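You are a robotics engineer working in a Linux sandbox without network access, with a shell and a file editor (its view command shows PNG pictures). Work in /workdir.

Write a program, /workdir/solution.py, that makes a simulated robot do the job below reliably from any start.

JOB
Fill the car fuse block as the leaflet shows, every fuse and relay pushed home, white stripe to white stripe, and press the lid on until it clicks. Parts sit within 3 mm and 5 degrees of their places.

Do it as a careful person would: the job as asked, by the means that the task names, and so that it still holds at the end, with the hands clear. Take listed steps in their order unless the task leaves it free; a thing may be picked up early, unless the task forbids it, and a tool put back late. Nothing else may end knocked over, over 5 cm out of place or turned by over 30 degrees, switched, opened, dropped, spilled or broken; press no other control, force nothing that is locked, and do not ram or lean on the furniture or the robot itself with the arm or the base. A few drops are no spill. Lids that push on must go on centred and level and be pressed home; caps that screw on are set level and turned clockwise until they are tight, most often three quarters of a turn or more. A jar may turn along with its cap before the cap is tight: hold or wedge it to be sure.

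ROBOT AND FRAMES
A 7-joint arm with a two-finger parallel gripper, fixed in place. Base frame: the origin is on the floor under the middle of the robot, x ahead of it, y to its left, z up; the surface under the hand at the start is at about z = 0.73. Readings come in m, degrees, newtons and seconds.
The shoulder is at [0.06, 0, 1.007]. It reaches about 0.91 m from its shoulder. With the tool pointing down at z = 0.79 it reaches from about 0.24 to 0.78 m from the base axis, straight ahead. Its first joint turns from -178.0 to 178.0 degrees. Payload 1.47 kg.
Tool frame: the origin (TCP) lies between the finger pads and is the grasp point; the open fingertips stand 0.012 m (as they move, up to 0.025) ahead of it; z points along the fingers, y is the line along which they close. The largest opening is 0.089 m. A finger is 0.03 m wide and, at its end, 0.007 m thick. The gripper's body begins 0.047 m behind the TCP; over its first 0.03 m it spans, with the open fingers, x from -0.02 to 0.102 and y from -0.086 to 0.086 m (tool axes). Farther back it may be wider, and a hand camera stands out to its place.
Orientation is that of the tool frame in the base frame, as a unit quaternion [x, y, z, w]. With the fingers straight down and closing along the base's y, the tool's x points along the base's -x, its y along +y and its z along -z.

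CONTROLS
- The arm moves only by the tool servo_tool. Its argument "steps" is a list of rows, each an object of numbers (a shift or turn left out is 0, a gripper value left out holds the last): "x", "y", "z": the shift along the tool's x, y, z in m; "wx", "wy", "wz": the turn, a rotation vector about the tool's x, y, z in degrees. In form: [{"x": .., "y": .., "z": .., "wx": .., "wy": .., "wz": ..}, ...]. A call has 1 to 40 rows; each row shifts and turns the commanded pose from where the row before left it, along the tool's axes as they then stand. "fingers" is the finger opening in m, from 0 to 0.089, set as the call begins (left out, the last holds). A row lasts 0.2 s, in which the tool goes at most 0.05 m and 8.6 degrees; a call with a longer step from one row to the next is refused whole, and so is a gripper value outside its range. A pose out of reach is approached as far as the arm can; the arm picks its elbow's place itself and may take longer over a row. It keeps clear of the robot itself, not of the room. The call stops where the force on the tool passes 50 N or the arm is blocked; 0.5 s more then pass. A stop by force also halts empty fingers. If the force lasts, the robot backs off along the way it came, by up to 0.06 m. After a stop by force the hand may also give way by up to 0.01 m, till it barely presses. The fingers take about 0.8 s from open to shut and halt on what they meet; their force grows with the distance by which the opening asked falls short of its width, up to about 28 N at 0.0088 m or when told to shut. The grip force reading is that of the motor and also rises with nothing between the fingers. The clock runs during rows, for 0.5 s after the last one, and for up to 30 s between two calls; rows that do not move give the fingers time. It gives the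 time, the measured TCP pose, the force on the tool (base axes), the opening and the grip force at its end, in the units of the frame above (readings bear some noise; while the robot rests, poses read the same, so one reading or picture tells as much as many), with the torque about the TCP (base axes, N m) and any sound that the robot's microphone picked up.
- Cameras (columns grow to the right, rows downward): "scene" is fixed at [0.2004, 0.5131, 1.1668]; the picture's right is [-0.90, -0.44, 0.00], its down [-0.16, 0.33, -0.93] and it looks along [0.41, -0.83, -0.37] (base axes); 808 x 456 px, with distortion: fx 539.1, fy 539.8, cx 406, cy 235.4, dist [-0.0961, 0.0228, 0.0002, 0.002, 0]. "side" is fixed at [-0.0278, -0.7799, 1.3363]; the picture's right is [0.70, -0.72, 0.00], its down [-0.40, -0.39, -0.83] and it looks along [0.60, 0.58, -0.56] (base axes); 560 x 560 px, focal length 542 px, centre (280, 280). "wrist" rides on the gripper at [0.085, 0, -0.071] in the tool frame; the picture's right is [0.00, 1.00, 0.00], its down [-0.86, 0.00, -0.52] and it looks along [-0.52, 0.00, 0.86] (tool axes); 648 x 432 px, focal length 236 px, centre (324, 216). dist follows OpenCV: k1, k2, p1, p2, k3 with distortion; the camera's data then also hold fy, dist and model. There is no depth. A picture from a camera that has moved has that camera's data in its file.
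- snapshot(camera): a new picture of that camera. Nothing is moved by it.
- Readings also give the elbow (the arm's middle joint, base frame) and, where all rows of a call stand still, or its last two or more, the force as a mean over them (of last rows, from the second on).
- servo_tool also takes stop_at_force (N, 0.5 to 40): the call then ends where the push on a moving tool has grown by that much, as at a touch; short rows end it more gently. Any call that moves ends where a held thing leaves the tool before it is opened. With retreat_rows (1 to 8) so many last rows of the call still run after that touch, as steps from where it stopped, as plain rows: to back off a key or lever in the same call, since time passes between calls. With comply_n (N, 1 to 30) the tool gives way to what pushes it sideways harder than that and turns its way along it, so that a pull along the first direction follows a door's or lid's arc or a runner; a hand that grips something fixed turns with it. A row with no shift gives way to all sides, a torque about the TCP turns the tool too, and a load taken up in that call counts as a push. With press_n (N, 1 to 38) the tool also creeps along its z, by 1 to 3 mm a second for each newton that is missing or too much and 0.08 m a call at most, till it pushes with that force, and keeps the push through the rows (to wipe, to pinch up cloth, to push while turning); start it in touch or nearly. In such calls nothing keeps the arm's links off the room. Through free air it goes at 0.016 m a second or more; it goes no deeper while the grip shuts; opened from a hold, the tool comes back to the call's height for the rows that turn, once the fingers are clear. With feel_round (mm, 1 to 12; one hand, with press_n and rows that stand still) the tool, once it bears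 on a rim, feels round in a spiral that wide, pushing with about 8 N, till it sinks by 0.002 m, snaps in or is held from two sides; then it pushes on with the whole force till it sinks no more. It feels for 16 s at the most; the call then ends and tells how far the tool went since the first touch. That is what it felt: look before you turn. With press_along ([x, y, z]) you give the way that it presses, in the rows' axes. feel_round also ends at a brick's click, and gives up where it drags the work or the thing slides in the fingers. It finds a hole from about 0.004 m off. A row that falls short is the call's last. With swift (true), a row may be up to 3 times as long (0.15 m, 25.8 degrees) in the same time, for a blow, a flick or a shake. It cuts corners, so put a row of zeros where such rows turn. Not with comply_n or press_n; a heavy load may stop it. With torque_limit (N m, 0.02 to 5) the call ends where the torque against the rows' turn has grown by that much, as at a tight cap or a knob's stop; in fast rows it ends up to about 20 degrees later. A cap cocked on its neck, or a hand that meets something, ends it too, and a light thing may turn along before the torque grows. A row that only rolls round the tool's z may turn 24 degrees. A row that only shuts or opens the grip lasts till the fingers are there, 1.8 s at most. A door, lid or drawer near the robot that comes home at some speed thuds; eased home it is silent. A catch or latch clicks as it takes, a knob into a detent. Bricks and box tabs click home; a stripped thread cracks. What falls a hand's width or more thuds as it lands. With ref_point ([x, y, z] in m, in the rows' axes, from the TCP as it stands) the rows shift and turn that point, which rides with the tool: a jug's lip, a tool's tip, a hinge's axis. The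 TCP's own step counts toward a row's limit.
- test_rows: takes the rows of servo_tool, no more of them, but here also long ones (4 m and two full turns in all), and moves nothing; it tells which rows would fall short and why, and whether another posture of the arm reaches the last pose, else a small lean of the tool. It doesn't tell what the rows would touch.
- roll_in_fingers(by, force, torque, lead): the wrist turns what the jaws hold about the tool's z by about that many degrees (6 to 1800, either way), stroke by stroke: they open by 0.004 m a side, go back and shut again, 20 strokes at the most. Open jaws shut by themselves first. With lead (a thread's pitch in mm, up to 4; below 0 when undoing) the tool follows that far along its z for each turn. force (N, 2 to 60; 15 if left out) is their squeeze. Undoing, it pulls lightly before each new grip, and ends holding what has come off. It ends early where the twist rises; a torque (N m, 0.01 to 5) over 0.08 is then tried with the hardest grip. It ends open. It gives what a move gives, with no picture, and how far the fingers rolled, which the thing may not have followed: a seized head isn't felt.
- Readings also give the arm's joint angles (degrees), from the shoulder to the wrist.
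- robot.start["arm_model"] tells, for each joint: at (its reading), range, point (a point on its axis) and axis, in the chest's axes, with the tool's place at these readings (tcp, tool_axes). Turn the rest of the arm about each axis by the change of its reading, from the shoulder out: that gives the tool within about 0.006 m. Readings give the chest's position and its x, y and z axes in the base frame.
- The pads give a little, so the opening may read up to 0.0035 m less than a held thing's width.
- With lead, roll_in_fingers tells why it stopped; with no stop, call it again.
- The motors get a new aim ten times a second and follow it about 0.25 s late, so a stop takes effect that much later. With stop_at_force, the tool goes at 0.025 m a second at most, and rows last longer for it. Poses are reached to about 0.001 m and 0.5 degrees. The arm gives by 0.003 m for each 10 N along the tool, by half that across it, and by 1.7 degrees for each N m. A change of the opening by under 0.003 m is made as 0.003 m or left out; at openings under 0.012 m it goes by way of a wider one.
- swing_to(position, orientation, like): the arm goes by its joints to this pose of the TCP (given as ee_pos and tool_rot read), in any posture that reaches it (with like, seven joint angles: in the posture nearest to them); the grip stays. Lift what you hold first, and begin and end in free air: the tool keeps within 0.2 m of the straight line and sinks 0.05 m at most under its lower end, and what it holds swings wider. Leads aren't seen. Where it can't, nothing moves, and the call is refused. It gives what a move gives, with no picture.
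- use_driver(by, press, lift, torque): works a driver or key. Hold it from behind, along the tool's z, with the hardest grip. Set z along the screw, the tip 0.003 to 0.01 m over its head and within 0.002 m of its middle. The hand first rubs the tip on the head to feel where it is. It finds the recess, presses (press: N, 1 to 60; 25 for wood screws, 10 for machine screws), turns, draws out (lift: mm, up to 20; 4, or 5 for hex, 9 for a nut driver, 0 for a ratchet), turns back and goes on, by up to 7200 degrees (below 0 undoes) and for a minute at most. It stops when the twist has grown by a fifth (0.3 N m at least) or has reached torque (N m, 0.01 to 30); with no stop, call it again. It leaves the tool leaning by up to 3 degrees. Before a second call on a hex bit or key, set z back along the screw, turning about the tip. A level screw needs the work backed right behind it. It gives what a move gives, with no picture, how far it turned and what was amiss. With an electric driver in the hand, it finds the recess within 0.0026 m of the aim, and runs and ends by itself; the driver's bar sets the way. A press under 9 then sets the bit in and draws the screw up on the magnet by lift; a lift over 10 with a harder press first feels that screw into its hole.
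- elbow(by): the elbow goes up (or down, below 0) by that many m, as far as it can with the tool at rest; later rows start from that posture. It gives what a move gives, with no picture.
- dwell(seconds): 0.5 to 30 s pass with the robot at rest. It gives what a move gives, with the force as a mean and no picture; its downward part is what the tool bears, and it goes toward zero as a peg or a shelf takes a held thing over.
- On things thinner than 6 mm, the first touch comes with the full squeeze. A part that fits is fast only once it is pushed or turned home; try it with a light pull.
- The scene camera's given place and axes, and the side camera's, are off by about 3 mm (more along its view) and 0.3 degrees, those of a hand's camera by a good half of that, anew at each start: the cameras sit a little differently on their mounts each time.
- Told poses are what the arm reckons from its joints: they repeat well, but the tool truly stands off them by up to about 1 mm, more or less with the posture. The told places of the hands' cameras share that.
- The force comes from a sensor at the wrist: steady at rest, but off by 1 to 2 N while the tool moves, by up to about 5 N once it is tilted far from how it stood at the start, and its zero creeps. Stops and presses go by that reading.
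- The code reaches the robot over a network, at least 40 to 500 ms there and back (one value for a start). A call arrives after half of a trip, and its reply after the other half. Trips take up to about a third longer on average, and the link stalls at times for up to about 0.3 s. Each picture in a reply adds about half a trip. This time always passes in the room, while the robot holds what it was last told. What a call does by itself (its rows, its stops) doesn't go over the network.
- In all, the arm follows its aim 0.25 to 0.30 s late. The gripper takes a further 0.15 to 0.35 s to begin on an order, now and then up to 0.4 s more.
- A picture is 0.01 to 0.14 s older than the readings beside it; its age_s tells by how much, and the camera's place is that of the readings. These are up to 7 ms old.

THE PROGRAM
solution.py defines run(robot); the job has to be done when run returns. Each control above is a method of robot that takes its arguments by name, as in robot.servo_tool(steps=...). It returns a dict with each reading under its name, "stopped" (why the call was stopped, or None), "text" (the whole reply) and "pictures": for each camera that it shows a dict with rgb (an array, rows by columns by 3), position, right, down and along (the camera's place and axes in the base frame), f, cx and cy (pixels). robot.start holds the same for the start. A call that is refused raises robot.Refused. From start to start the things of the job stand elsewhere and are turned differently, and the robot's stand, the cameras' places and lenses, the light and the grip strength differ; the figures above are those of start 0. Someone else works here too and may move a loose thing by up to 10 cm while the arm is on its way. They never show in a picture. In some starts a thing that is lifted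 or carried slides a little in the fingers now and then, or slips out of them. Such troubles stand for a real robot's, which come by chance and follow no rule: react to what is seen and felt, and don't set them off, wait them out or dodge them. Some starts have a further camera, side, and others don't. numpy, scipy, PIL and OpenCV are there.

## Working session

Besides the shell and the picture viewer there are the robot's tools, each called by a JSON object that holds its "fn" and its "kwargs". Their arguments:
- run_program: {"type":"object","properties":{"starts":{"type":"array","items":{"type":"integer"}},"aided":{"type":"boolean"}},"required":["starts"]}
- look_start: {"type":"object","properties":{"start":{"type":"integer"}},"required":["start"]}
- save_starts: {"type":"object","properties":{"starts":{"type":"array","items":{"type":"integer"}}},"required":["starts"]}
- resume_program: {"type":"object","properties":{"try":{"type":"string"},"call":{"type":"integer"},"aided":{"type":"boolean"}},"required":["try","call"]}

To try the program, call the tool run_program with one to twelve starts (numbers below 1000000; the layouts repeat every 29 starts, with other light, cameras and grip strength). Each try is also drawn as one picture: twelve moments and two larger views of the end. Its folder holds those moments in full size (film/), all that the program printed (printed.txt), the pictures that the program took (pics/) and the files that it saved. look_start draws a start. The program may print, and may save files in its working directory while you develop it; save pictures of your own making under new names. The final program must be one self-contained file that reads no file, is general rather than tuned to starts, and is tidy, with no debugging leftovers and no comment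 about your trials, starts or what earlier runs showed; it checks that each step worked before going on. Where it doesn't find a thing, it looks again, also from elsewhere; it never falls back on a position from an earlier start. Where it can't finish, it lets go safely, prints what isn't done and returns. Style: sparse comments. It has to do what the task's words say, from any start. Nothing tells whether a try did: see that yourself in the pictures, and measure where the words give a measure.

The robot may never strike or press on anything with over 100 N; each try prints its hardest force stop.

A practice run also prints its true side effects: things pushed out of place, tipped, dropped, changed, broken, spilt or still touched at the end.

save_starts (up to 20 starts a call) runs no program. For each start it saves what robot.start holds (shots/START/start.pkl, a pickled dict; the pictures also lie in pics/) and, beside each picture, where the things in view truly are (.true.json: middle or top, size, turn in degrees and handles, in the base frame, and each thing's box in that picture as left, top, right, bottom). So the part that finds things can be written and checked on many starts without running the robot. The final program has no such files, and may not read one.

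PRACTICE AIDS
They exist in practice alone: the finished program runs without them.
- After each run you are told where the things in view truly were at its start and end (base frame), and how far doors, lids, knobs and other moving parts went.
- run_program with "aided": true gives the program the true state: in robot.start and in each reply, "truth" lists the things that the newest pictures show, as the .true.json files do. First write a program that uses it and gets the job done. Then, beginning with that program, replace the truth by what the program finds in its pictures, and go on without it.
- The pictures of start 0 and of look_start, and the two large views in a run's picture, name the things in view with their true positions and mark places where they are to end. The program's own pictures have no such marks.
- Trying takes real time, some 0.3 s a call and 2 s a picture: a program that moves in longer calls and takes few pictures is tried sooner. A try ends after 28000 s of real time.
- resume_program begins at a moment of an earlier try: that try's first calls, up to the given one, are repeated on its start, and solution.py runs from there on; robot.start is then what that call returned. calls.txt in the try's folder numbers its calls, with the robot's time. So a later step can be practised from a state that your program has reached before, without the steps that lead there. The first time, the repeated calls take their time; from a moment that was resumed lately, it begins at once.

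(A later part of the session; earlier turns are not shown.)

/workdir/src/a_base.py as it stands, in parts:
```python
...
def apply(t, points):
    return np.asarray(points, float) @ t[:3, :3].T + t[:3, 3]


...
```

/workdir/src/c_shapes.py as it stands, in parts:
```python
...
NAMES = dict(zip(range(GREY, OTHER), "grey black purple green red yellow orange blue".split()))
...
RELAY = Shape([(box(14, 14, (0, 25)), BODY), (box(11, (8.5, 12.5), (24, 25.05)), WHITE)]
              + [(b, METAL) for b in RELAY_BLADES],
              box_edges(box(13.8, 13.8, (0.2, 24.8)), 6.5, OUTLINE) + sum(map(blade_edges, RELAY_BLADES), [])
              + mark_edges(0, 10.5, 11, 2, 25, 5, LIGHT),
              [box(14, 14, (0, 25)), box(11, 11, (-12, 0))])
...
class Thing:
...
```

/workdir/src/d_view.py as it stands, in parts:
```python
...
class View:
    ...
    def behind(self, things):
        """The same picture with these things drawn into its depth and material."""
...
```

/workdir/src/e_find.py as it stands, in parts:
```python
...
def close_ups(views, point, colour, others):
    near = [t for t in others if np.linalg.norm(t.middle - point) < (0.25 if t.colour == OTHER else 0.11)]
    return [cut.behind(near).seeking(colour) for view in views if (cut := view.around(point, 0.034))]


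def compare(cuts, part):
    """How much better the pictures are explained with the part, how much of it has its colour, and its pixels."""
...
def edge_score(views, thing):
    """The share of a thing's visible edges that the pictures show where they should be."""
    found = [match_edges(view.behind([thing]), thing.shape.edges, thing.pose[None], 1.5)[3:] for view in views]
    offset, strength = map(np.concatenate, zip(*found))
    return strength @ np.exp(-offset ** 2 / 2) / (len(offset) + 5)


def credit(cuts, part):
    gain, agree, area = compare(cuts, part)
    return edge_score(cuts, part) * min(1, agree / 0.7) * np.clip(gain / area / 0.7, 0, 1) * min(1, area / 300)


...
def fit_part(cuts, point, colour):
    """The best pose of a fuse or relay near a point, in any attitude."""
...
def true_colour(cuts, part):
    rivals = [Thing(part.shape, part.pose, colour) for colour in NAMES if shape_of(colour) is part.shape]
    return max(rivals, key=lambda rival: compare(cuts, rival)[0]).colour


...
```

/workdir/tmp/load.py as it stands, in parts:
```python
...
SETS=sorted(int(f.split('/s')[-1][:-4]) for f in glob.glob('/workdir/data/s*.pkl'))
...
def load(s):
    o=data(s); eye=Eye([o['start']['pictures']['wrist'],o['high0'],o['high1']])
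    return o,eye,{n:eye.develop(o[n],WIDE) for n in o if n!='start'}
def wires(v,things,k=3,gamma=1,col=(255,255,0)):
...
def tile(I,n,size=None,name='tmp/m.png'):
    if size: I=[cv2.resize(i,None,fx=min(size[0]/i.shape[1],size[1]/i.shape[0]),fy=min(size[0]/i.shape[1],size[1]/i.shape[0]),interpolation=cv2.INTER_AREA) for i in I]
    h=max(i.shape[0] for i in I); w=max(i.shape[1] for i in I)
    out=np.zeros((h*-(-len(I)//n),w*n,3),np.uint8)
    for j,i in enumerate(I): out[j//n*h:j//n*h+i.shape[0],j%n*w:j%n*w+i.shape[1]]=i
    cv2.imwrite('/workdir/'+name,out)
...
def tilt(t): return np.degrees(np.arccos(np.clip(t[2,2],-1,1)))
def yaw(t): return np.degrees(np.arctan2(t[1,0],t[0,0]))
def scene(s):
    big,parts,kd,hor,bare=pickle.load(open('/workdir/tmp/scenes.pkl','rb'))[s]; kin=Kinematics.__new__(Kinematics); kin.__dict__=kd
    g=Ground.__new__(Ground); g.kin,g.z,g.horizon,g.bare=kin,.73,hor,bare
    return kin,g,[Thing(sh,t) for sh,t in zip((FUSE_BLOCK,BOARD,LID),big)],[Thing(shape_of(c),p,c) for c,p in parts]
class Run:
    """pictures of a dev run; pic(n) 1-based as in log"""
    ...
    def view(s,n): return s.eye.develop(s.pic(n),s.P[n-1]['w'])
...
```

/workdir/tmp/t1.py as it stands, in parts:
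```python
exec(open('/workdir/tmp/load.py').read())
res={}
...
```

{"fn": "run_program", "kwargs": {"starts": [5,12,13,14,15,16,17,18], "aided": true}}

```text
start 5: the program ran to its end; ended at 2801 s after 1359 calls; force stops 0; side effects: none; picture: runs/032_start5/film.png
truly, at the start (base frame, m): car fuse block middle [0.68, 0.199, 0.75], turned -118.0 degrees; green maxi fuse middle [0.506, 0.349, 0.743], turned -135.0 degrees; red maxi fuse middle [0.483, 0.264, 0.734], turned 123.0 degrees; yellow maxi fuse middle [0.491, 0.493, 0.734], turned 124.0 degrees; orange maxi fuse middle [0.531, 0.393, 0.743], turned -148.0 degrees; yellow maxi fuse middle [0.594, 0.413, 0.743], turned -50.0 degrees; orange maxi fuse middle [0.662, 0.376, 0.734], turned -33.0 degrees; blue maxi fuse middle [0.437, 0.492, 0.734], turned -5.0 degrees; green maxi fuse middle [0.558, 0.45, 0.743], turned 48.0 degrees; grey cube relay middle [0.53, 0.527, 0.744], turned 19.0 degrees; black cube relay middle [0.546, 0.307, 0.753], turned -62.0 degrees; black cube relay middle [0.382, 0.404, 0.744], turned 24.0 degrees; purple cube relay middle [0.444, 0.31, 0.744], turned -156.0 degrees; fuse block lid middle [0.889, 0.031, 0.758], turned -100.0 degrees; fuse and relay board middle [0.537, 0.392, 0.742], turned -45.0 degrees
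truly, at the end (base frame, m): car fuse block middle [0.68, 0.199, 0.75], turned -118.0 degrees; green maxi fuse middle [0.706, 0.257, 0.775], turned 62.0 degrees; red maxi fuse middle [0.686, 0.22, 0.775], turned 62.0 degrees; yellow maxi fuse middle [0.666, 0.183, 0.775], turned -118.0 degrees; orange maxi fuse middle [0.657, 0.236, 0.775], turned 62.0 degrees; yellow maxi fuse middle [0.677, 0.273, 0.775], turned -118.0 degrees; orange maxi fuse middle [0.646, 0.146, 0.775], turned 62.0 degrees; blue maxi fuse middle [0.637, 0.199, 0.775], turned -118.0 degrees; green maxi fuse middle [0.476, 0.333, 0.758], turned 136.0 degrees; grey cube relay middle [0.742, 0.238, 0.778], turned 62.0 degrees; black cube relay middle [0.722, 0.201, 0.777], turned 61.0 degrees; black cube relay middle [0.702, 0.164, 0.777], turned 62.0 degrees; purple cube relay middle [0.682, 0.127, 0.777], turned 61.0 degrees; fuse block lid middle [0.889, 0.031, 0.758], turned -100.0 degrees; fuse and relay board middle [0.537, 0.39, 0.742], turned -44.0 degrees; fuse block leaflet middle [0.876, 0.44, 0.863], turned -57.0 degrees
HALTED {'the part slipped out': 2, 'things have moved': 1, 'the fingers did not close on the part': 1}

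start 12: the program ran to its end; ended at 2029 s after 1128 calls; force stops 1, the hardest at 50 N; side effects: none; picture: runs/032_start12/film.png
truly, at the start (base frame, m): car fuse block middle [0.557, -0.223, 0.75], turned 24.0 degrees; green maxi fuse middle [0.547, -0.077, 0.742], turned -9.0 degrees; red maxi fuse middle [0.483, 0.037, 0.738], turned 13.0 degrees; yellow maxi fuse middle [0.667, 0.012, 0.743], turned -15.0 degrees; orange maxi fuse middle [0.55, 0.014, 0.743], turned -159.0 degrees; yellow maxi fuse middle [0.5, 0.115, 0.734], turned 165.0 degrees; orange maxi fuse middle [0.577, 0.096, 0.739], turned 100.0 degrees; blue maxi fuse middle [0.717, -0.102, 0.734], turned -56.0 degrees; green maxi fuse middle [0.615, 0.027, 0.749], turned -91.0 degrees; grey cube relay middle [0.634, 0.129, 0.744], turned 87.0 degrees; black cube relay middle [0.664, -0.056, 0.753], turned 58.0 degrees; black cube relay middle [0.726, 0.084, 0.746], turned 6.0 degrees; purple cube relay middle [0.591, 0.128, 0.744], turned 117.0 degrees; fuse block lid middle [0.549, -0.467, 0.758], turned 136.0 degrees; fuse and relay board middle [0.607, -0.002, 0.742], turned -90.0 degrees
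truly, at the end (base frame, m): car fuse block middle [0.557, -0.223, 0.75], turned 24.0 degrees; green maxi fuse middle [0.63, -0.231, 0.774], turned -156.0 degrees; red maxi fuse middle [0.54, -0.236, 0.775], turned -156.0 degrees; yellow maxi fuse middle [0.662, 0.029, 0.743], turned 0.0 degrees; orange maxi fuse middle [0.554, -0.266, 0.775], turned 24.0 degrees; yellow maxi fuse middle [0.578, -0.219, 0.775], turned -156.0 degrees; orange maxi fuse middle [0.616, -0.201, 0.775], turned 24.0 degrees; blue maxi fuse middle [0.592, -0.249, 0.775], turned 24.0 degrees; green maxi fuse middle [0.502, -0.253, 0.776], turned 24.0 degrees; grey cube relay middle [0.485, -0.216, 0.777], turned -156.0 degrees; black cube relay middle [0.561, -0.181, 0.777], turned -156.0 degrees; black cube relay middle [0.523, -0.199, 0.777], turned -156.0 degrees; purple cube relay middle [0.6, -0.164, 0.777], turned -156.0 degrees; fuse block lid middle [0.549, -0.467, 0.758], turned 136.0 degrees; fuse and relay board middle [0.6, 0.002, 0.742], turned -90.0 degrees; fuse block leaflet middle [0.879, -0.192, 0.863], turned -96.0 degrees
HALTED {'the stripe is on another side': 2, 'things have moved': 9, 'the fingers did not close on the part': 4, 'the part does not go in': 1}

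start 13: the program ran to its end; ended at 1263 s after 673 calls; force stops 1, the hardest at 50 N; side effects: none; picture: runs/032_start13/film.png
truly, at the start (base frame, m): car fuse block middle [0.521, -0.24, 0.75], turned -64.0 degrees; green maxi fuse middle [0.466, 0.06, 0.734], turned 87.0 degrees; red maxi fuse middle [0.748, 0.033, 0.734], turned 14.0 degrees; yellow maxi fuse middle [0.552, 0.022, 0.743], turned 83.0 degrees; orange maxi fuse middle [0.606, -0.067, 0.743], turned -8.0 degrees; yellow maxi fuse middle [0.737, -0.056, 0.734], turned -175.0 degrees; orange maxi fuse middle [0.486, -0.087, 0.739], turned -160.0 degrees; blue maxi fuse middle [0.671, 0.098, 0.737], turned -167.0 degrees; green maxi fuse middle [0.611, 0.105, 0.734], turned -154.0 degrees; grey cube relay middle [0.724, 0.114, 0.744], turned -38.0 degrees; black cube relay middle [0.56, -0.102, 0.748], turned -90.0 degrees; black cube relay middle [0.552, 0.116, 0.744], turned 97.0 degrees; purple cube relay middle [0.482, -0.018, 0.748], turned -149.0 degrees; fuse block lid middle [0.596, -0.499, 0.758], turned 138.0 degrees; fuse and relay board middle [0.607, -0.002, 0.742], turned -90.0 degrees
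truly, at the end (base frame, m): car fuse block middle [0.521, -0.24, 0.75], turned -64.0 degrees; green maxi fuse middle [0.514, -0.313, 0.775], turned 116.0 degrees; red maxi fuse middle [0.507, -0.223, 0.775], turned 116.0 degrees; yellow maxi fuse middle [0.459, -0.199, 0.775], turned 116.0 degrees; orange maxi fuse middle [0.478, -0.237, 0.775], turned 116.0 degrees; yellow maxi fuse middle [0.525, -0.261, 0.775], turned -64.0 degrees; orange maxi fuse middle [0.544, -0.298, 0.775], turned 116.0 degrees; blue maxi fuse middle [0.496, -0.275, 0.775], turned 116.0 degrees; green maxi fuse middle [0.489, -0.185, 0.774], turned -64.0 degrees; grey cube relay middle [0.526, -0.167, 0.777], turned 116.0 degrees; black cube relay middle [0.562, -0.243, 0.777], turned 116.0 degrees; black cube relay middle [0.544, -0.205, 0.777], turned 116.0 degrees; purple cube relay middle [0.581, -0.281, 0.777], turned 116.0 degrees; fuse block lid middle [0.521, -0.24, 0.79], turned 116.0 degrees; fuse and relay board middle [0.605, -0.001, 0.742], turned -90.0 degrees; fuse block leaflet middle [0.891, -0.335, 0.863], turned -103.0 degrees
{'the fingers met something on the way down': 1}

start 14: the program ran to its end; ended at 1609 s after 869 calls; force stops 1, the hardest at 50 N; side effects: none; picture: runs/032_start14/film.png
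truly, at the start (base frame, m): car fuse block middle [0.667, -0.292, 0.75], turned 10.0 degrees; green maxi fuse middle [0.666, -0.17, 0.743], turned -24.0 degrees; red maxi fuse middle [0.741, -0.158, 0.734], turned -89.0 degrees; yellow maxi fuse middle [0.727, 0.003, 0.734], turned 40.0 degrees; orange maxi fuse middle [0.666, -0.091, 0.743], turned 176.0 degrees; yellow maxi fuse middle [0.55, -0.123, 0.743], turned -171.0 degrees; orange maxi fuse middle [0.61, -0.114, 0.743], turned 174.0 degrees; blue maxi fuse middle [0.466, -0.092, 0.734], turned 55.0 degrees; green maxi fuse middle [0.606, -0.17, 0.743], turned 173.0 degrees; grey cube relay middle [0.635, -0.04, 0.761], turned 90.0 degrees; black cube relay middle [0.511, 0.004, 0.744], turned 99.0 degrees; black cube relay middle [0.566, 0.023, 0.744], turned 146.0 degrees; purple cube relay middle [0.63, 0.017, 0.744], turned -30.0 degrees; fuse block lid middle [0.593, -0.504, 0.758], turned -85.0 degrees; fuse and relay board middle [0.607, -0.102, 0.742], turned -90.0 degrees
truly, at the end (base frame, m): car fuse block middle [0.667, -0.292, 0.75], turned 10.0 degrees; green maxi fuse middle [0.735, -0.318, 0.775], turned 10.0 degrees; red maxi fuse middle [0.647, -0.3, 0.775], turned 10.0 degrees; yellow maxi fuse middle [0.688, -0.293, 0.775], turned 10.0 degrees; orange maxi fuse middle [0.652, -0.333, 0.775], turned 10.0 degrees; yellow maxi fuse middle [0.611, -0.34, 0.775], turned 10.0 degrees; orange maxi fuse middle [0.729, -0.285, 0.775], turned 10.0 degrees; blue maxi fuse middle [0.694, -0.325, 0.775], turned -170.0 degrees; green maxi fuse middle [0.605, -0.308, 0.775], turned 10.0 degrees; grey cube relay middle [0.598, -0.267, 0.777], turned -170.0 degrees; black cube relay middle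 [0.681, -0.252, 0.777], turned -170.0 degrees; black cube relay middle [0.64, -0.26, 0.777], turned -170.0 degrees; purple cube relay middle [0.722, -0.245, 0.777], turned -170.0 degrees; fuse block lid middle [0.667, -0.292, 0.79], turned 10.0 degrees; fuse and relay board middle [0.606, -0.101, 0.742], turned -90.0 degrees; fuse block leaflet middle [0.908, -0.307, 0.863], turned -92.0 degrees
{'the stripe is on another side': 2, 'the fingers did not close on the part': 2, 'the part slipped out': 2}

start 15: the program ran to its end; ended at 1509 s after 873 calls; force stops 1, the hardest at 50 N; side effects: none; picture: runs/032_start15/film.png
truly, at the start (base frame, m): car fuse block middle [0.53, 0.221, 0.75], turned 43.0 degrees; green maxi fuse middle [0.442, 0.526, 0.758], turned 66.0 degrees; red maxi fuse middle [0.477, 0.562, 0.758], turned 147.0 degrees; yellow maxi fuse middle [0.613, 0.461, 0.734], turned 83.0 degrees; orange maxi fuse middle [0.361, 0.539, 0.734], turned 121.0 degrees; yellow maxi fuse middle [0.48, 0.445, 0.743], turned 68.0 degrees; orange maxi fuse middle [0.383, 0.383, 0.74], turned 35.0 degrees; blue maxi fuse middle [0.523, 0.489, 0.743], turned 25.0 degrees; green maxi fuse middle [0.423, 0.428, 0.743], turned -145.0 degrees; grey cube relay middle [0.503, 0.604, 0.744], turned 47.0 degrees; black cube relay middle [0.346, 0.494, 0.744], turned 133.0 degrees; black cube relay middle [0.43, 0.612, 0.744], turned -30.0 degrees; purple cube relay middle [0.551, 0.4, 0.744], turned 134.0 degrees; fuse block lid middle [0.808, 0.201, 0.758], turned 28.0 degrees
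truly, at the end (base frame, m): car fuse block middle [0.53, 0.221, 0.75], turned 43.0 degrees; green maxi fuse middle [0.487, 0.174, 0.775], turned 43.0 degrees; red maxi fuse middle [0.518, 0.203, 0.775], turned -137.0 degrees; yellow maxi fuse middle [0.548, 0.232, 0.775], turned -137.0 degrees; orange maxi fuse middle [0.579, 0.261, 0.775], turned 43.0 degrees; yellow maxi fuse middle [0.51, 0.15, 0.775], turned -137.0 degrees; orange maxi fuse middle [0.54, 0.179, 0.775], turned -137.0 degrees; blue maxi fuse middle [0.571, 0.208, 0.775], turned -137.0 degrees; green maxi fuse middle [0.601, 0.237, 0.775], turned -137.0 degrees; grey cube relay middle [0.459, 0.204, 0.777], turned -137.0 degrees; black cube relay middle [0.52, 0.262, 0.777], turned -137.0 degrees; black cube relay middle [0.49, 0.233, 0.777], turned -136.0 degrees; purple cube relay middle [0.551, 0.291, 0.777], turned -137.0 degrees; fuse block lid middle [0.53, 0.221, 0.79], turned -137.0 degrees; fuse and relay board middle [0.465, 0.462, 0.742], turned -45.0 degrees
{'the part was wedged': 1, 'the fingers did not close on the part': 3, 'things have moved': 2}

start 16: the program ran to its end; ended at 1358 s after 799 calls; force stops 1, the hardest at 50 N; side effects: none; picture: runs/032_start16/film.png
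truly, at the start (base frame, m): car fuse block middle [0.556, 0.195, 0.75], turned -119.0 degrees; green maxi fuse middle [0.514, 0.34, 0.743], turned 37.0 degrees; red maxi fuse middle [0.453, 0.545, 0.734], turned -166.0 degrees; yellow maxi fuse middle [0.373, 0.363, 0.734], turned 141.0 degrees; orange maxi fuse middle [0.641, 0.463, 0.734], turned 66.0 degrees; yellow maxi fuse middle [0.424, 0.506, 0.734], turned -141.0 degrees; orange maxi fuse middle [0.63, 0.404, 0.738], turned -94.0 degrees; blue maxi fuse middle [0.493, 0.291, 0.741], turned 50.0 degrees; green maxi fuse middle [0.49, 0.639, 0.734], turned -60.0 degrees; grey cube relay middle [0.559, 0.546, 0.744], turned 0.0 degrees; black cube relay middle [0.534, 0.395, 0.753], turned 106.0 degrees; black cube relay middle [0.613, 0.501, 0.744], turned 141.0 degrees; purple cube relay middle [0.346, 0.439, 0.744], turned -180.0 degrees; fuse block lid middle [0.831, 0.142, 0.758], turned -38.0 degrees; fuse and relay board middle [0.501, 0.428, 0.742], turned -45.0 degrees
truly, at the end (base frame, m): car fuse block middle [0.556, 0.195, 0.75], turned -119.0 degrees; green maxi fuse middle [0.492, 0.158, 0.775], turned 61.0 degrees; red maxi fuse middle [0.562, 0.216, 0.775], turned 61.0 degrees; yellow maxi fuse middle [0.553, 0.268, 0.775], turned -119.0 degrees; orange maxi fuse middle [0.521, 0.142, 0.775], turned 61.0 degrees; yellow maxi fuse middle [0.541, 0.179, 0.774], turned -119.0 degrees; orange maxi fuse middle [0.533, 0.232, 0.775], turned 61.0 degrees; blue maxi fuse middle [0.512, 0.195, 0.775], turned 61.0 degrees; green maxi fuse middle [0.582, 0.252, 0.775], turned 61.0 degrees; grey cube relay middle [0.618, 0.233, 0.777], turned 61.0 degrees; black cube relay middle [0.597,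 0.196, 0.777], turned 61.0 degrees; black cube relay middle [0.577, 0.159, 0.777], turned 61.0 degrees; purple cube relay middle [0.557, 0.123, 0.777], turned 61.0 degrees; fuse block lid middle [0.556, 0.195, 0.79], turned -119.0 degrees; fuse and relay board middle [0.498, 0.423, 0.742], turned -44.0 degrees
{'the part slipped out': 1, 'things have moved': 1}

start 17: the program ran to its end; ended at 1341 s after 691 calls; force stops 0; side effects: none; picture: runs/032_start17/film.png
truly, at the start (base frame, m): car fuse block middle [0.58, -0.28, 0.75], turned -90.0 degrees; green maxi fuse middle [0.606, -0.115, 0.743], turned 166.0 degrees; red maxi fuse middle [0.673, 0.057, 0.734], turned 143.0 degrees; yellow maxi fuse middle [0.543, -0.161, 0.734], turned -148.0 degrees; orange maxi fuse middle [0.513, 0.099, 0.734], turned -25.0 degrees; yellow maxi fuse middle [0.561, 0.072, 0.734], turned -6.0 degrees; orange maxi fuse middle [0.724, -0.085, 0.74], turned 31.0 degrees; blue maxi fuse middle [0.551, -0.029, 0.743], turned 87.0 degrees; green maxi fuse middle [0.731, -0.199, 0.734], turned 175.0 degrees; grey cube relay middle [0.641, -0.159, 0.744], turned -23.0 degrees; black cube relay middle [0.478, -0.029, 0.744], turned 78.0 degrees; black cube relay middle [0.602, -0.062, 0.753], turned -90.0 degrees; purple cube relay middle [0.73, 0.083, 0.744], turned 155.0 degrees; fuse block lid middle [0.596, -0.619, 0.758], turned 97.0 degrees; fuse and relay board middle [0.607, -0.052, 0.742], turned -90.0 degrees
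truly, at the end (base frame, m): car fuse block middle [0.58, -0.28, 0.75], turned -90.0 degrees; green maxi fuse middle [0.542, -0.342, 0.775], turned 90.0 degrees; red maxi fuse middle [0.575, -0.258, 0.775], turned -90.0 degrees; yellow maxi fuse middle [0.542, -0.217, 0.775], turned 90.0 degrees; orange maxi fuse middle [0.575, -0.343, 0.775], turned 90.0 degrees; yellow maxi fuse middle [0.575, -0.301, 0.775], turned 90.0 degrees; orange maxi fuse middle [0.542, -0.259, 0.775], turned 90.0 degrees; blue maxi fuse middle [0.542, -0.301, 0.775], turned -90.0 degrees; green maxi fuse middle [0.575, -0.217, 0.775], turned -90.0 degrees; grey cube relay middle [0.616, -0.217, 0.777], turned 90.0 degrees; black cube relay middle [0.616, -0.259, 0.777], turned 90.0 degrees; black cube relay middle [0.616, -0.301, 0.777], turned 90.0 degrees; purple cube relay middle [0.616, -0.343, 0.777], turned 90.0 degrees; fuse block lid middle [0.58, -0.28, 0.79], turned -90.0 degrees; fuse and relay board middle [0.601, -0.042, 0.742], turned -92.0 degrees; fuse block leaflet middle [0.924, -0.233, 0.863], turned -94.0 degrees
{}

start 18: the program ran to its end; ended at 1871 s after 1305 calls; force stops 0; side effects: none; picture: runs/032_start18/film.png
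truly, at the start (base frame, m): car fuse block middle [0.328, 0.518, 0.75], turned 134.0 degrees; green maxi fuse middle [0.215, 0.734, 0.734], turned 73.0 degrees; red maxi fuse middle [-0.025, 0.67, 0.734], turned 177.0 degrees; yellow maxi fuse middle [0.088, 0.661, 0.747], turned -124.0 degrees; orange maxi fuse middle [0.177, 0.555, 0.742], turned 100.0 degrees; yellow maxi fuse middle [0.184, 0.484, 0.738], turned 125.0 degrees; orange maxi fuse middle [0.001, 0.572, 0.734], turned 177.0 degrees; blue maxi fuse middle [0.191, 0.611, 0.741], turned 136.0 degrees; green maxi fuse middle [0.083, 0.477, 0.734], turned 106.0 degrees; grey cube relay middle [0.146, 0.735, 0.744], turned 177.0 degrees; black cube relay middle [0.04, 0.523, 0.761], turned -90.0 degrees; black cube relay middle [-0.021, 0.622, 0.744], turned -101.0 degrees; purple cube relay middle [0.04, 0.579, 0.761], turned 90.0 degrees; fuse block lid middle [0.54, 0.492, 0.758], turned -92.0 degrees; fuse and relay board middle [0.102, 0.607, 0.742], turned 0.0 degrees
truly, at the end (base frame, m): car fuse block middle [0.328, 0.518, 0.75], turned 134.0 degrees; green maxi fuse middle [0.215, 0.734, 0.734], turned 73.0 degrees; red maxi fuse middle [-0.025, 0.67, 0.734], turned 177.0 degrees; yellow maxi fuse middle [0.088, 0.661, 0.743], turned -122.0 degrees; orange maxi fuse middle [0.177, 0.555, 0.742], turned 100.0 degrees; yellow maxi fuse middle [0.184, 0.484, 0.738], turned 125.0 degrees; orange maxi fuse middle [0.001, 0.572, 0.734], turned 177.0 degrees; blue maxi fuse middle [0.191, 0.611, 0.741], turned 136.0 degrees; green maxi fuse middle [0.083, 0.477, 0.734], turned 106.0 degrees; grey cube relay middle [0.346, 0.447, 0.777], turned -46.0 degrees; black cube relay middle [0.288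, 0.508, 0.777], turned -46.0 degrees; black cube relay middle [-0.157, 0.517, 0.748], turned -163.0 degrees; purple cube relay middle [0.258, 0.537, 0.777], turned -45.0 degrees; fuse block lid middle [0.54, 0.492, 0.758], turned -92.0 degrees; fuse and relay board middle [0.102, 0.607, 0.742], turned 0.0 degrees
HALTED {'a pose is out of reach': 9, 'no part that is due can be found and taken': 7}
```

```bash
cd /workdir && cat tmp/G tmp/L tmp/S; tmp/G 032_start18 "MOVE|SNAG|REPLACE|REFUSED|SURVEY" 200 | head -60
```

```text
#!/bin/bash
# G run [pattern] [width]
grep -nE "${2:-MOVE|SNAG|REPLACE}" /workdir/runs/$1/log.txt | sed "s/  */ /g; s/stopped in row 2: it sank and bears again, or is held from t the tool went since the first touch/SANK/; s/'press_n'/p/; s/'feel_round'/fr/; s/'stop_at_force'/sf/; s/: the force on the tool.*much a\?//; s/ cube relay//; s/ maxi fuse//; s/\[ /[/g" | cut -c1-${3:-130}
#!/bin/bash
# L run from to [width]
sed -n "$2,$3p" /workdir/runs/$1/log.txt | sed -e "s/'stop_at_force'/sf/; s/: the force on the tool.*much a\?//; s/  */ /g; s/ cube relay//; s/ maxi fuse//; s/'fingers'/f/" | cut -c1-${4:-200}
#!/bin/bash
# S runprefix : per-run summary
cd /workdir/runs; for d in $1*; do echo "$d: moves $(grep -o '^MOVE [a-z]*' $d/log.txt | cut -c6- | sort | uniq -c | tr -s ' \n' ' ') feel $(grep -c feel_round $d/log.txt) swings $(grep -c 'swing<travel' $d/log.txt) recounts $(grep -c ^RECOUNT $d/log.txt) locates $(grep -c ^LOCATE $d/log.txt)"; grep -n "SNAG\|REFUSED\|passed its limit" $d/log.txt | sed 's/  */ /g; s/SNAG //' | cut -c1-${2:-70} | tr '\n' ';'; echo; done
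29:SURVEY 0.7292827180962685 [<lid [539.7 491.1 758. ] t0 y88>, <board [102.6 606.2 741.3] t0 y-0>, <block [328.9 517.7 750. ] t0 y134>, <blue [191.2 610.8 740.6] t102 y136>, <orange [177.2 554. 742. 
30:MOVE seat 0.11 <purple [40.4 578.2 759.8] t0 y-90> lean 0,0 w28 g0.06 -> [258.4 536.8 770. ]
69:MOVE seat 0.11 <black [40.6 522.4 759.8] t0 y90> lean 0,0 w28 g0.06 -> [287.9 506.8 770. ]
108:MOVE stand 1.50 <grey [146.4 734.4 743.3] t90 y70> lean -40,50 w28 g0.16 -> [-113. 532.8 741.3]
125:MOVE seat 0.11 <grey [-113. 532.8 747.8] t0 y108> lean 0,0 w28 g0.06 -> [346.7 446.9 770. ]
161:MOVE rest 2.62 <black [-20.6 620.6 743.3] t90 y-136> lean 0,0 w28 g0.06 -> [-116.9 544.7 743.3]
175:MOVE stand 1.19 <black [-114.9 538.5 743.3] t90 y-120> lean 60,-30 w28 g0.09 -> [-113. 532.8 741.3]
191: REFUSED swing_to <genexpr><swing it found no way there; nothing moved
192: REFUSED swing_to <genexpr><swing it found no way there; nothing moved
193: REFUSED swing_to <genexpr><swing it found no way there; nothing moved
194: REFUSED swing_to <genexpr><swing it found no way there; nothing moved
195:SNAG a pose is out of reach
220: REFUSED swing_to swing<travel it found no way there; nothing moved
221: REFUSED swing_to swing<travel it found no way there; nothing moved
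222: REFUSED swing_to swing<travel it found no way there; nothing moved
223: REFUSED swing_to swing<travel it found no way there; nothing moved
224:SNAG a pose is out of reach
337:SNAG no part that is due can be found and taken
373: REFUSED swing_to swing<travel it found no way there; nothing moved
374: REFUSED swing_to swing<travel it found no way there; nothing moved
375: REFUSED swing_to swing<travel it found no way there; nothing moved
376: REFUSED swing_to swing<travel it found no way there; nothing moved
377:SNAG a pose is out of reach
388: REFUSED swing_to swing<travel it found no way there; nothing moved
460:SNAG no part that is due can be found and taken
503: REFUSED swing_to swing<travel it found no way there; nothing moved
504: REFUSED swing_to swing<travel it found no way there; nothing moved
505: REFUSED swing_to swing<travel it found no way there; nothing moved
506: REFUSED swing_to swing<travel it found no way there; nothing moved
507:SNAG a pose is out of reach
579:SNAG no part that is due can be found and taken
616: REFUSED swing_to swing<travel it found no way there; nothing moved
617: REFUSED swing_to swing<travel it found no way there; nothing moved
618: REFUSED swing_to swing<travel it found no way there; nothing moved
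619: REFUSED swing_to swing<travel it found no way there; nothing moved
620:SNAG a pose is out of reach
700:SNAG no part that is due can be found and taken
736: REFUSED swing_to swing<travel it found no way there; nothing moved
737: REFUSED swing_to swing<travel it found no way there; nothing moved
738: REFUSED swing_to swing<travel it found no way there; nothing moved
739: REFUSED swing_to swing<travel it found no way there; nothing moved
740:SNAG a pose is out of reach
835:SNAG no part that is due can be found and taken
873: REFUSED swing_to swing<travel it found no way there; nothing moved
874: REFUSED swing_to swing<travel it found no way there; nothing moved
875: REFUSED swing_to swing<travel it found no way there; nothing moved
876: REFUSED swing_to swing<travel it found no way there; nothing moved
877:SNAG a pose is out of reach
952:SNAG no part that is due can be found and taken
989: REFUSED swing_to swing<travel it found no way there; nothing moved
990: REFUSED swing_to swing<travel it found no way there; nothing moved
991: REFUSED swing_to swing<travel it found no way there; nothing moved
992: REFUSED swing_to swing<travel it found no way there; nothing moved
993:SNAG a pose is out of reach
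1073:SNAG no part that is due can be found and taken
1109: REFUSED swing_to swing<travel it found no way there; nothing moved
1110: REFUSED swing_to swing<travel it found no way there; nothing moved
1111: REFUSED swing_to swing<travel it found no way there; nothing moved
1112: REFUSED swing_to swing<travel it found no way there; nothing moved
1113:SNAG a pose is out of reach
```

```bash
cd /workdir && tmp/L 032_start18 161 245 190; echo ...; tmp/L 032_start18 366 392 170;  tmp/G 032_start18 RECOUNT 170 | head -14
```

```text
MOVE rest 2.62 <black [-20.6 620.6 743.3] t90 y-136> lean 0,0 w28 g0.06 -> [-116.9 544.7 743.3]
 226.2 travel<approach {f: 0.0889} [-18.9 626.6 849.4] F [-0. -0.1 0.1] w 88.5 [ 71 43 36 82 -27 62 -146]
 pic 25 look<approach
 231.2 lower<take {sf: 3, f: 0.034} [-18.3 627.9 761.1] F [-0.3 0. -0.1] w 33.5 
 short 0.0
 232.4 fingers<take {f: 0.0} [-19.3 628. 761.4] F [-0.3 -0.1 0.2] w 28.0 
 234.2 take<perform [-18.9 627.5 806.4] F [ 0.3 -0.6 -0.7] w 28.0 
 239.5 travel<carry [-112.7 533.6 805.9] F [-0. -0. -0.1] w 28.0 [ 98 29 10 105 -7 45 5]
 pic 26 look<carry
 held <black [-114.8 539.7 788.7] t90 y12> [('black', [-0.115, 0.541, 0.789], -80.0, 90, [0.775, 0.803])]
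 243.5 lower<perform {sf: 3} [-113.1 533.9 761.5] F [-0.2 -0.2 0.7] w 28.0 stopped in row 13 
 short 1.0
 244.7 fingers<release {f: 0.034} [-113.1 533.9 761.4] F [-0.1 -0.2 0.3] w 34.0 
 246.5 withdraw<release [-113.3 532.6 848. ] F [ 0. -0.4 0.6] w 34.0 
MOVE stand 1.19 <black [-114.9 538.5 743.3] t90 y-120> lean 60,-30 w28 g0.09 -> [-113. 532.8 741.3]
 249.8 travel<approach {f: 0.0889} [-110.1 522.9 849.6] F [-0.3 0.3 0.7] w 88.7 [107 28 1 145 1 -53 -1]
 pic 27 look<approach
 unsighted <yellow [ 88.5 660.9 746.8] t89 y-124> pic 27
 254.9 lower<take {sf: 3, f: 0.034} [-110.3 525. 758.5] F [-0.5 -0.1 0.5] w 34.0 
 short 0.0
 256.1 fingers<take {f: 0.0} [-110.3 525.1 758.5] F [-0.4 0. 0.6] w 28.0 
 257.9 take<perform [-109.7 524.3 803.5] F [-0.4 0.3 -0.4] w 28.0 
 test 22 (row 15: joint 7 at its end ; short by 0.001 m and 6.0 degrees; another posture 
 test 32 (row 32: the arm would meet the robot's body; short by 0.035 m and 0.0 degrees; 
 259.3 travel<carry [-109.8 524.6 853.4] F [-0.5 -0.1 -0.1] w 28.0 [105 27 3 145 1 -53 -2]
 260.4 <genexpr><swing [-113.5 569. 888.5] F [-0.3 0.4 0.1] w 28.0 
 261.6 <genexpr><swing [-152.4 584.5 877.5] F [-0.3 0.7 0.5] w 28.0 
 262.7 <genexpr><swing [-178.8 592.8 873. ] F [-0.5 0.1 0.2] w 28.0 
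 263.8 <genexpr><swing [-191.1 598.1 877.2] F [-0.6 0.3 0.3] w 28.0 
 264.9 <genexpr><swing [-187.8 602.4 892.1] F [-0.3 0. 0. ] w 28.0 
 REFUSED swing_to <genexpr><swing it found no way there; nothing moved
 REFUSED swing_to <genexpr><swing it found no way there; nothing moved
 REFUSED swing_to <genexpr><swing it found no way there; nothing moved
 REFUSED swing_to <genexpr><swing it found no way there; nothing moved
SNAG a pose is out of reach
 266.6 withdraw<recover [-187.2 591.9 908.7] F [-0.3 0.3 0.2] w 28.0 
 268.9 travel<lay_down [-158.6 501.2 817.3] F [-0.3 0. -0.1] w 28.0 [121 18 -13 130 -61 2 -9]
 274.3 lower<lay_down {sf: 3} [-158.7 505.4 767.1] F [-0.2 -0.4 1.1] w 28.0 stopped in row 16 
 short -6.5
 275.5 fingers<release {f: 0.034} [-158.6 504.9 766.6] F [-0.3 0.1 1. ] w 34.0 
 277.4 withdraw<release [-157.9 494.4 858.4] F [-0.1 -0.1 0.7] w 34.0 
 281.1 travel<face {f: 0.0889} [-155.1 495.3 851.2] F [ 0.1 -0.1 0.5] w 88.7 [ 72 35 46 99 -21 64 -131]
 pic 28 look<look_round
 285.5 travel<face {f: 0.0889} [-166.2 525.7 838.8] F [-0.2 -0.1 0.4] w 88.7 [ 88 25 25 111 -8 37 -25]
 pic 29 look<look_round
 289.9 travel<face {f: 0.0889} [-134.4 522.6 839. ] F [-0. -0.2 0.5] w 88.7 [115 24 -2 106 -11 48 94]
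 pic 30 look<look_round
RECOUNT [-151.9 513.6 752.1] old [] new [] missing ['black']
 298.4 travel<face {f: 0.0889} [ 467.7 280.2 1044.6] F [-0.2 -0.5 0.6] w 88.7 [ 67 -20 -30 133 -19 33 14]
 pic 31 overview<search
 301.0 travel<face {f: 0.0889} [ 295.8 434.5 1044.7] F [-0.3 -0.1 0.5] w 88.7 [ 85 -19 -22 134 -13 33 10]
 pic 32 overview<search
 303.6 travel<face {f: 0.0889} [ 81.5 493.9 1044.5] F [-0.2 -0. 0.8] w 88.7 [100 -17 -11 134 -7 32 5]
 pic 33 overview<search
 306.2 travel<face {f: 0.0889} [-145. 448.9 1044.4] F [-0.1 0.3 0.4] w 88.7 [115 -17 0 134 0 32 0]
 pic 34 overview<search
 test 22 (row 9: the arm would meet the robot's body; short by 0.005 m and 4.0 degrees; a
 test 32 (row 14: the arm would meet the robot's body; short by 0.007 m and 7.0 degrees; 
 307.5 travel<face [-144.8 449. 1044.4] F [0.2 0.5 0.4] w 88.7 [115 -17 0 134 0 32 0]
 REFUSED swing_to swing<travel it found no way there; nothing moved
 REFUSED swing_to swing<travel it found no way there; nothing moved
 REFUSED swing_to swing<travel it found no way there; nothing moved
 REFUSED swing_to swing<travel it found no way there; nothing moved
SNAG a pose is out of reach
 test 8 (row 4: the arm would meet the robot's body; short by 0.026 m and 5.0 degrees; a
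 test 32 (row 15: the arm would meet the robot's body; short by 0.006 m and 8.0 degrees; 
 308.8 travel<face [-144.7 449.1 1044.4] F [0.2 0.5 0.4] w 88.7 [115 -17 0 134 0 32 0]
 310.4 swing<travel [-151.8 530.6 837.9] F [ 0.1 -0.5 0.5] w 88.7 [118 22 -6 112 -4 36 34]
 311.4 travel<face {f: 0.0889} [-151.6 530.2 839. ] F [ 0.1 -0.1 0.6] w 88.7 [118 22 -6 112 -4 36 34]
 pic 35 look<look_round
 315.8 travel<face {f: 0.0889} [-171.9 506.5 838.7] F [0.2 0.1 0.7] w 88.7 [ 90 26 23 106 0 47 -85]
 pic 36 look<look_round
RECOUNT [-154.3 511.9 734.3] old [] new [] missing ['black']
 321.9 travel<face {f: 0.0889} [295.9 725.3 849.2] F [ 0.1 -0.1 0.6] w 88.7 [ 65 69 13 32 -2 68 -117]
 pic 37 look<look_round
 326.3 travel<face {f: 0.0889} [317.4 733.9 841.4] F [ 0.3 -0.3 0.7] w 88.7 [ 78 53 -12 69 16 30 -9]
 pic 38 look<look_round
 330.7 travel<face {f: 0.0889} [327.7 714.4 848.5] F [ 0.3 -0.1 0.7] w 88.7 [ 81 72 -36 31 27 70 111]
 331.5 travel<face [327.6 714.3 848.4] F [ 0.2 -0.1 0.7] w 88.7 [ 81 72 -36 31 27 70 111]
 333.0 swing<travel [327.7 713.9 849.6] F [ 0.2 -0.4 0.6] w 88.7 [ 72 69 -2 31 -7 69 119]
 334.0 travel<face {f: 0.0889} [327.6 713.8 849.1] F [ 0.3 -0.3 0.5] w 88.7 [ 72 69 -2 31 -7 69 119]
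 pic 39 look<look_round
RECOUNT [340.7 801.9 734.3] old [] new [] missing ['black']
 339.4 travel<face {f: 0.0889} [168.1 231.6 839. ] F [ 0.4 -0.2 0.5] w 88.7 [ 73 -32 -1 169 -16 43 99]
 pic 40 look<look_round
...
 pic 88 look<look_round
RECOUNT [155.7 231.9 734.3] old [] new [] missing ['black']
 571.2 travel<face {f: 0.0889} [ -7.2 245.1 837.5] F [-0.1 -0.5 0.6] w 88.7 [103 -33 9 170 -7 41 92]
 pic 89 look<look_round
 test 17 (row 13: the arm would meet the robot's body; short by 0.002 m and 8.0 degrees; 
 test 32 (row 8: the arm would meet the robot's body; short by 0.001 m and 8.0 degrees; n
 572.3 travel<face [ -7.2 245.1 837.5] F [ 0.1 -0.6 0.5] w 88.7 [103 -33 9 170 -7 41 92]
 REFUSED swing_to swing<travel it found no way there; nothing moved
 REFUSED swing_to swing<travel it found no way there; nothing moved
 REFUSED swing_to swing<travel it found no way there; nothing moved
 REFUSED swing_to swing<travel it found no way there; nothing moved
SNAG a pose is out of reach
 test 22 (row 10: the arm would meet the robot's body; short by 0.002 m and 7.0 degrees; 
 test 32 (row 12: the arm would meet the robot's body; short by 0.001 m and 6.0 degrees; 
 573.5 travel<face [ -7.2 245.1 837.5] F [ 0.1 -0.6 0.5] w 88.7 [103 -33 9 170 -7 41 92]
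 579.0 swing<travel [-29.3 218.9 838.7] F [ 0.3 -0.7 0.1] w 88.7 [ 111 -28 -3 165 4 51 -149]
 580.0 travel<face {f: 0.0889} [-29.1 218.9 838.6] F [ 0.3 -0.4 0.4] w 88.7 [ 111 -28 -3 165 4 51 -149]
 pic 90 look<look_round
RECOUNT [-24.3 236.9 734.3] old [] new [] missing ['black']
 test 17 (row 1: the arm would meet the robot's body; short by 0.005 m and 1.0 degrees; a
 test 32 (row 7: joint 1, 7 at its end ; short by 0.012 m and 8.0 degrees; another postur
 581.7 travel<face [-29.1 218.9 838.7] F [ 0.3 -0.4 0.3] w 88.7 [ 111 -28 -3 165 4 51 -149]
 REFUSED swing_to swing<travel it found no way there; nothing moved
 584.8 swing<travel [ 83.3 609.3 839.6] F [ 0. -0.4 0.5] w 88.7 [ 87 34 -4 91 15 54 -95]
 586.6 travel<face {f: 0.0889} [ 83.5 609.3 839.5] F [ 0.1 -0.3 0.4] w 88.7 [ 87 34 -4 91 15 54 -95]
 pic 91 look<look_round
 591.0 travel<face {f: 0.0889} [113.4 621.5 839.3] F [ 0.2 -0.4 0.7] w 88.7 [113 36 -32 97 18 43 19]
208:RECOUNT [-151.9 513.6 752.1] old [] new [] missing ['black']
233:RECOUNT [-154.3 511.9 734.3] old [] new [] missing ['black']
243:RECOUNT [340.7 801.9 734.3] old [] new [] missing ['black']
250:RECOUNT [150.7 236.9 734.3] old [] new [] missing ['black']
261:RECOUNT [-19.3 236.9 734.3] old [] new [] missing ['black']
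268:RECOUNT [102.6 606.2 733.3] old [] new [] missing ['black']
275:RECOUNT [220.7 441.8 729.3] old [<yellow [184.3 483.2 737.9] t86 y126>] new [<yellow [184.1 483.3 738.4] t88 y125>] missing ['black']
282:RECOUNT [302.8 667.4 729.3] old [] new [] missing ['black']
289:RECOUNT [16.1 417.9 729.3] old [] new [] missing ['black']
301:RECOUNT [130.6 807.1 729.3] old [] new [] missing ['black']
308:RECOUNT [414.6 380.5 729.3] old [] new [] missing ['black']
315:RECOUNT [507.4 639.1 729.3] old [] new [] missing ['black']
322:RECOUNT [-97.9 589.4 729.3] old [] new [] missing ['black']
329:RECOUNT [-80.7 797.9 729.3] old [] new [] missing ['black']
```

View /workdir/runs/032_start18/film.png

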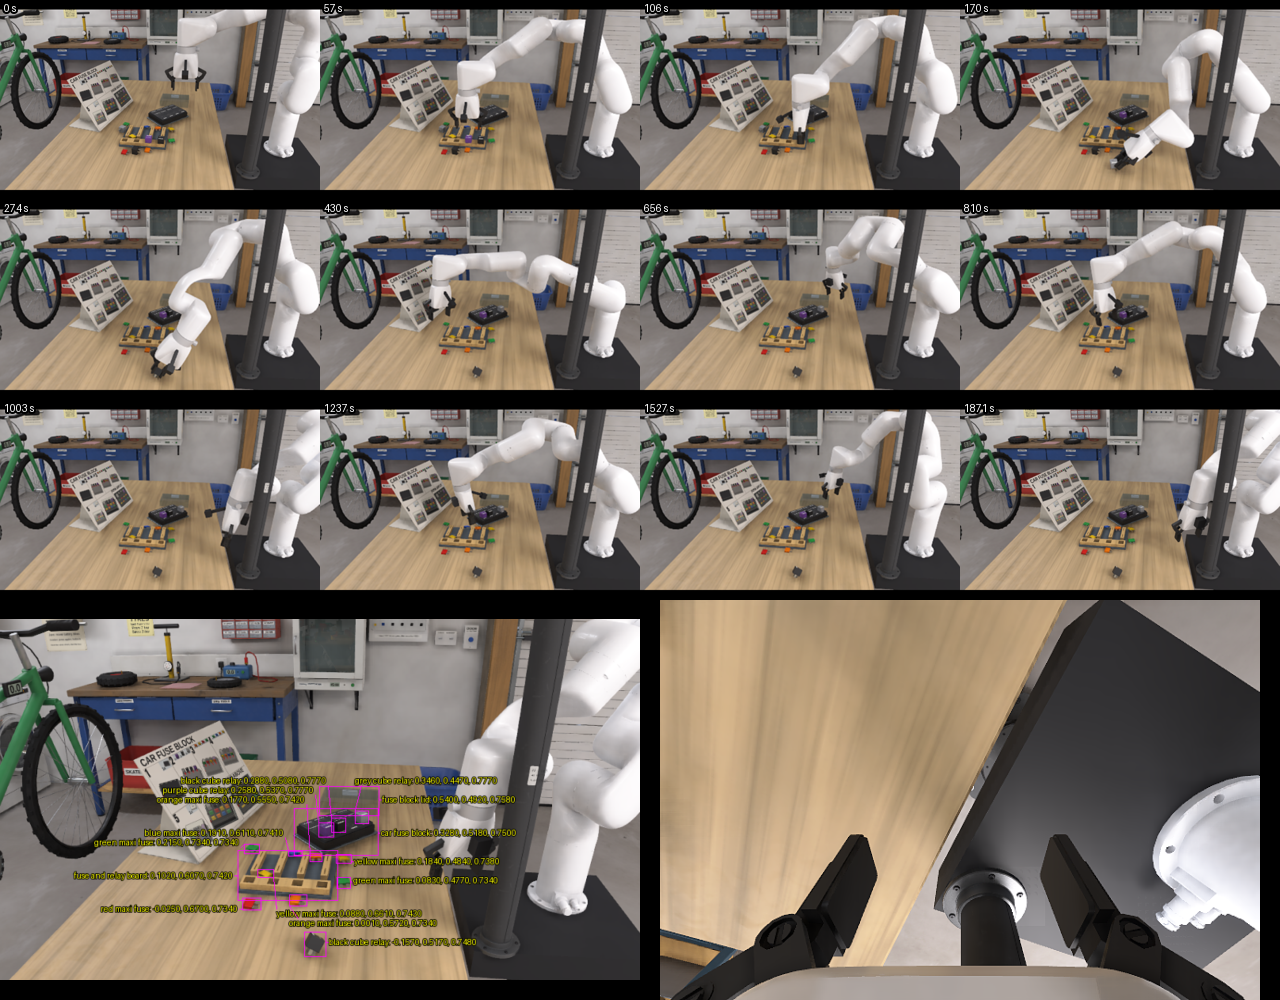

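```bash
cd /workdir && cat > tmp/t36.py <<'E'
exec(open('/workdir/tmp/load.py').read())
R=Run('032_start18')
kin,g,big,parts=scene(18) if 18 in pickle.load(open('/workdir/tmp/scenes.pkl','rb')) else (None,)*4
print(kin is None)
views=[R.view(n) for n in (28,29,30)]
print([t for t in R.P[27]['truth'] if 'black' in t['name']])
p=np.array([-.157,.517,.748])
cuts=close_ups(views,p,BLACK,[])
part=fit_part(cuts,p,BLACK); print(part.middle,tilt(part.pose),yaw(part.pose),credit(cuts,part),edge_score(cuts,part),compare(cuts,part),true_colour(cuts,part)==BLACK, apply(part.pose,RELAY.corners)[:,2].min())
tile([wires(c,[part],4,.6) for c in cuts]+[wires(c,[],4,.6) for c in cuts]+[wires(v,[],1) for v in views],3,(400,300))
E
python3 tmp/t36.py
```

```text
False
[{'name': 'black cube relay', 'centre': [0.288, 0.508, 0.777], 'size': [0.028, 0.028, 0.037], 'yaw': -46.0, 'tilt': 0, 'foot_top_z': [0.759, 0.795]}, {'name': 'black cube relay', 'centre': [-0.157, 0.517, 0.748], 'size': [0.028, 0.028, 0.037], 'yaw': -163.0, 'tilt': 43, 'foot_top_z': [0.722, 0.775]}]
[-0.15  0.51  0.75] 43.03401505845894 16.820038971101557 0.7268606667060654 0.7304148903102423 (np.float32(10937.247), np.float64(0.6965937762825904), np.int64(4756)) False 0.7234606174791988
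```

View /workdir/tmp/m.png

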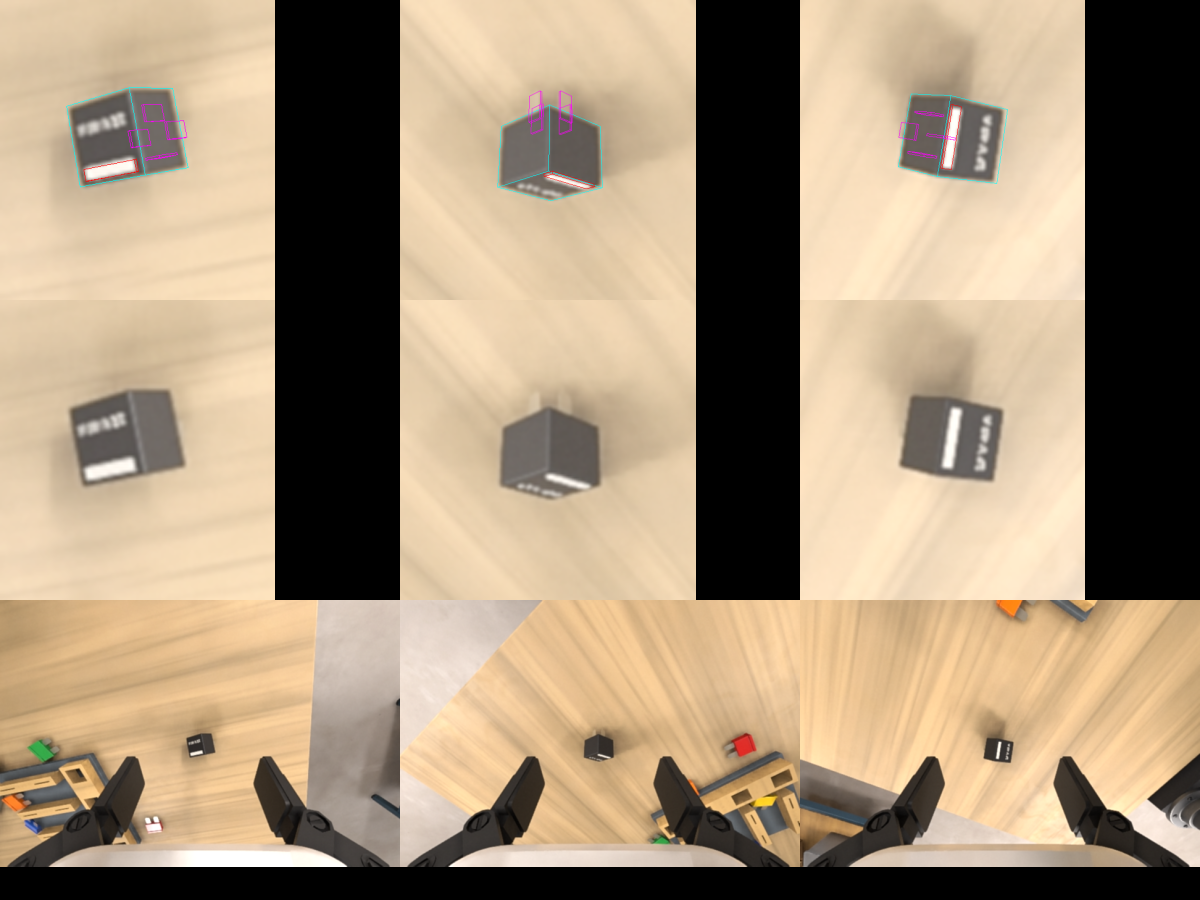

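```bash
cd /workdir && cat > tmp/t37.py <<'E'
exec(open('/workdir/tmp/load.py').read())
def stats(cuts,part):
    px=[]
    for cut in cuts:
        d=cut.behind([part]); own=(d.depth<cut.depth)&(d.label==part.colour); px.append(cut.rgb[own])
    px=np.vstack(px); g=[int(compare(cuts,Thing(RELAY,part.pose,c))[0]*100/len(px)) for c in (GREY,BLACK,PURPLE)]
    return np.percentile(px[:,1],[25,50,75]).astype(int),g
R=Run('032_start18'); views=[R.view(n) for n in (28,29,30)]; p=np.array([-.157,.517,.748])
cuts=close_ups(views,p,BLACK,[]); part=fit_part(cuts,p,BLACK); print(stats(cuts,part),[np.median(v.rgb[50:250,200:450].reshape(-1,3),0) for v in views])
out={GREY:[],BLACK:[],PURPLE:[]}
for s in SETS:
    o,eye,V=load(s); kin,g,big,parts=scene(s); ring=[V[n] for n in V if n.startswith('ring')]
    for t in parts:
        if t.shape is RELAY:
            a,b=stats(close_ups(ring,t.middle,t.colour,big+[u for u in parts if u is not t]),t); out[t.colour].append([*a,*b])
for c in out:
    a=np.array(out[c]); print(NAMES[c],len(a)); print(np.percentile(a,[0,5,50,95,100],axis=0).astype(int)); d=a[:,3+c-GREY]-np.delete(a[:,3:],c-GREY,1).max(1); print('margin',np.sort(d)[:6])
E
python3 tmp/t37.py
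```

```text
(array([48, 57, 68]), [242, 230, -47]) [array([224.86, 187.17, 140.24], dtype=float32), array([229.68, 190.65, 143.17], dtype=float32), array([234.17, 194.44, 145.92], dtype=float32)]
grey 18
[[ 79 125 145 327 145 -23]
 [ 79 128 145 349 147  -4]
 [ 93 146 160 384 198  38]
 [108 162 170 406 265  57]
 [117 166 175 412 294  57]]
margin [118 121 127 139 147 155]
black 36
[[  27   36   43  -84  103 -255]
 [  28   38   44  -60  108 -243]
 [  39   48   59  173  278  -22]
 [  45   54   84  239  323    0]
 [  46   56   88  245  345    6]]
margin [39 41 43 48 48 55]
purple 18
[[ 38  57  64   5  14 375]
 [ 38  57  65  15  16 375]
 [ 49  68  74  37  31 392]
 [ 52  73  93  47  41 407]
 [ 53  78  93  50  42 409]]
margin [335 343 343 346 346 349]
```

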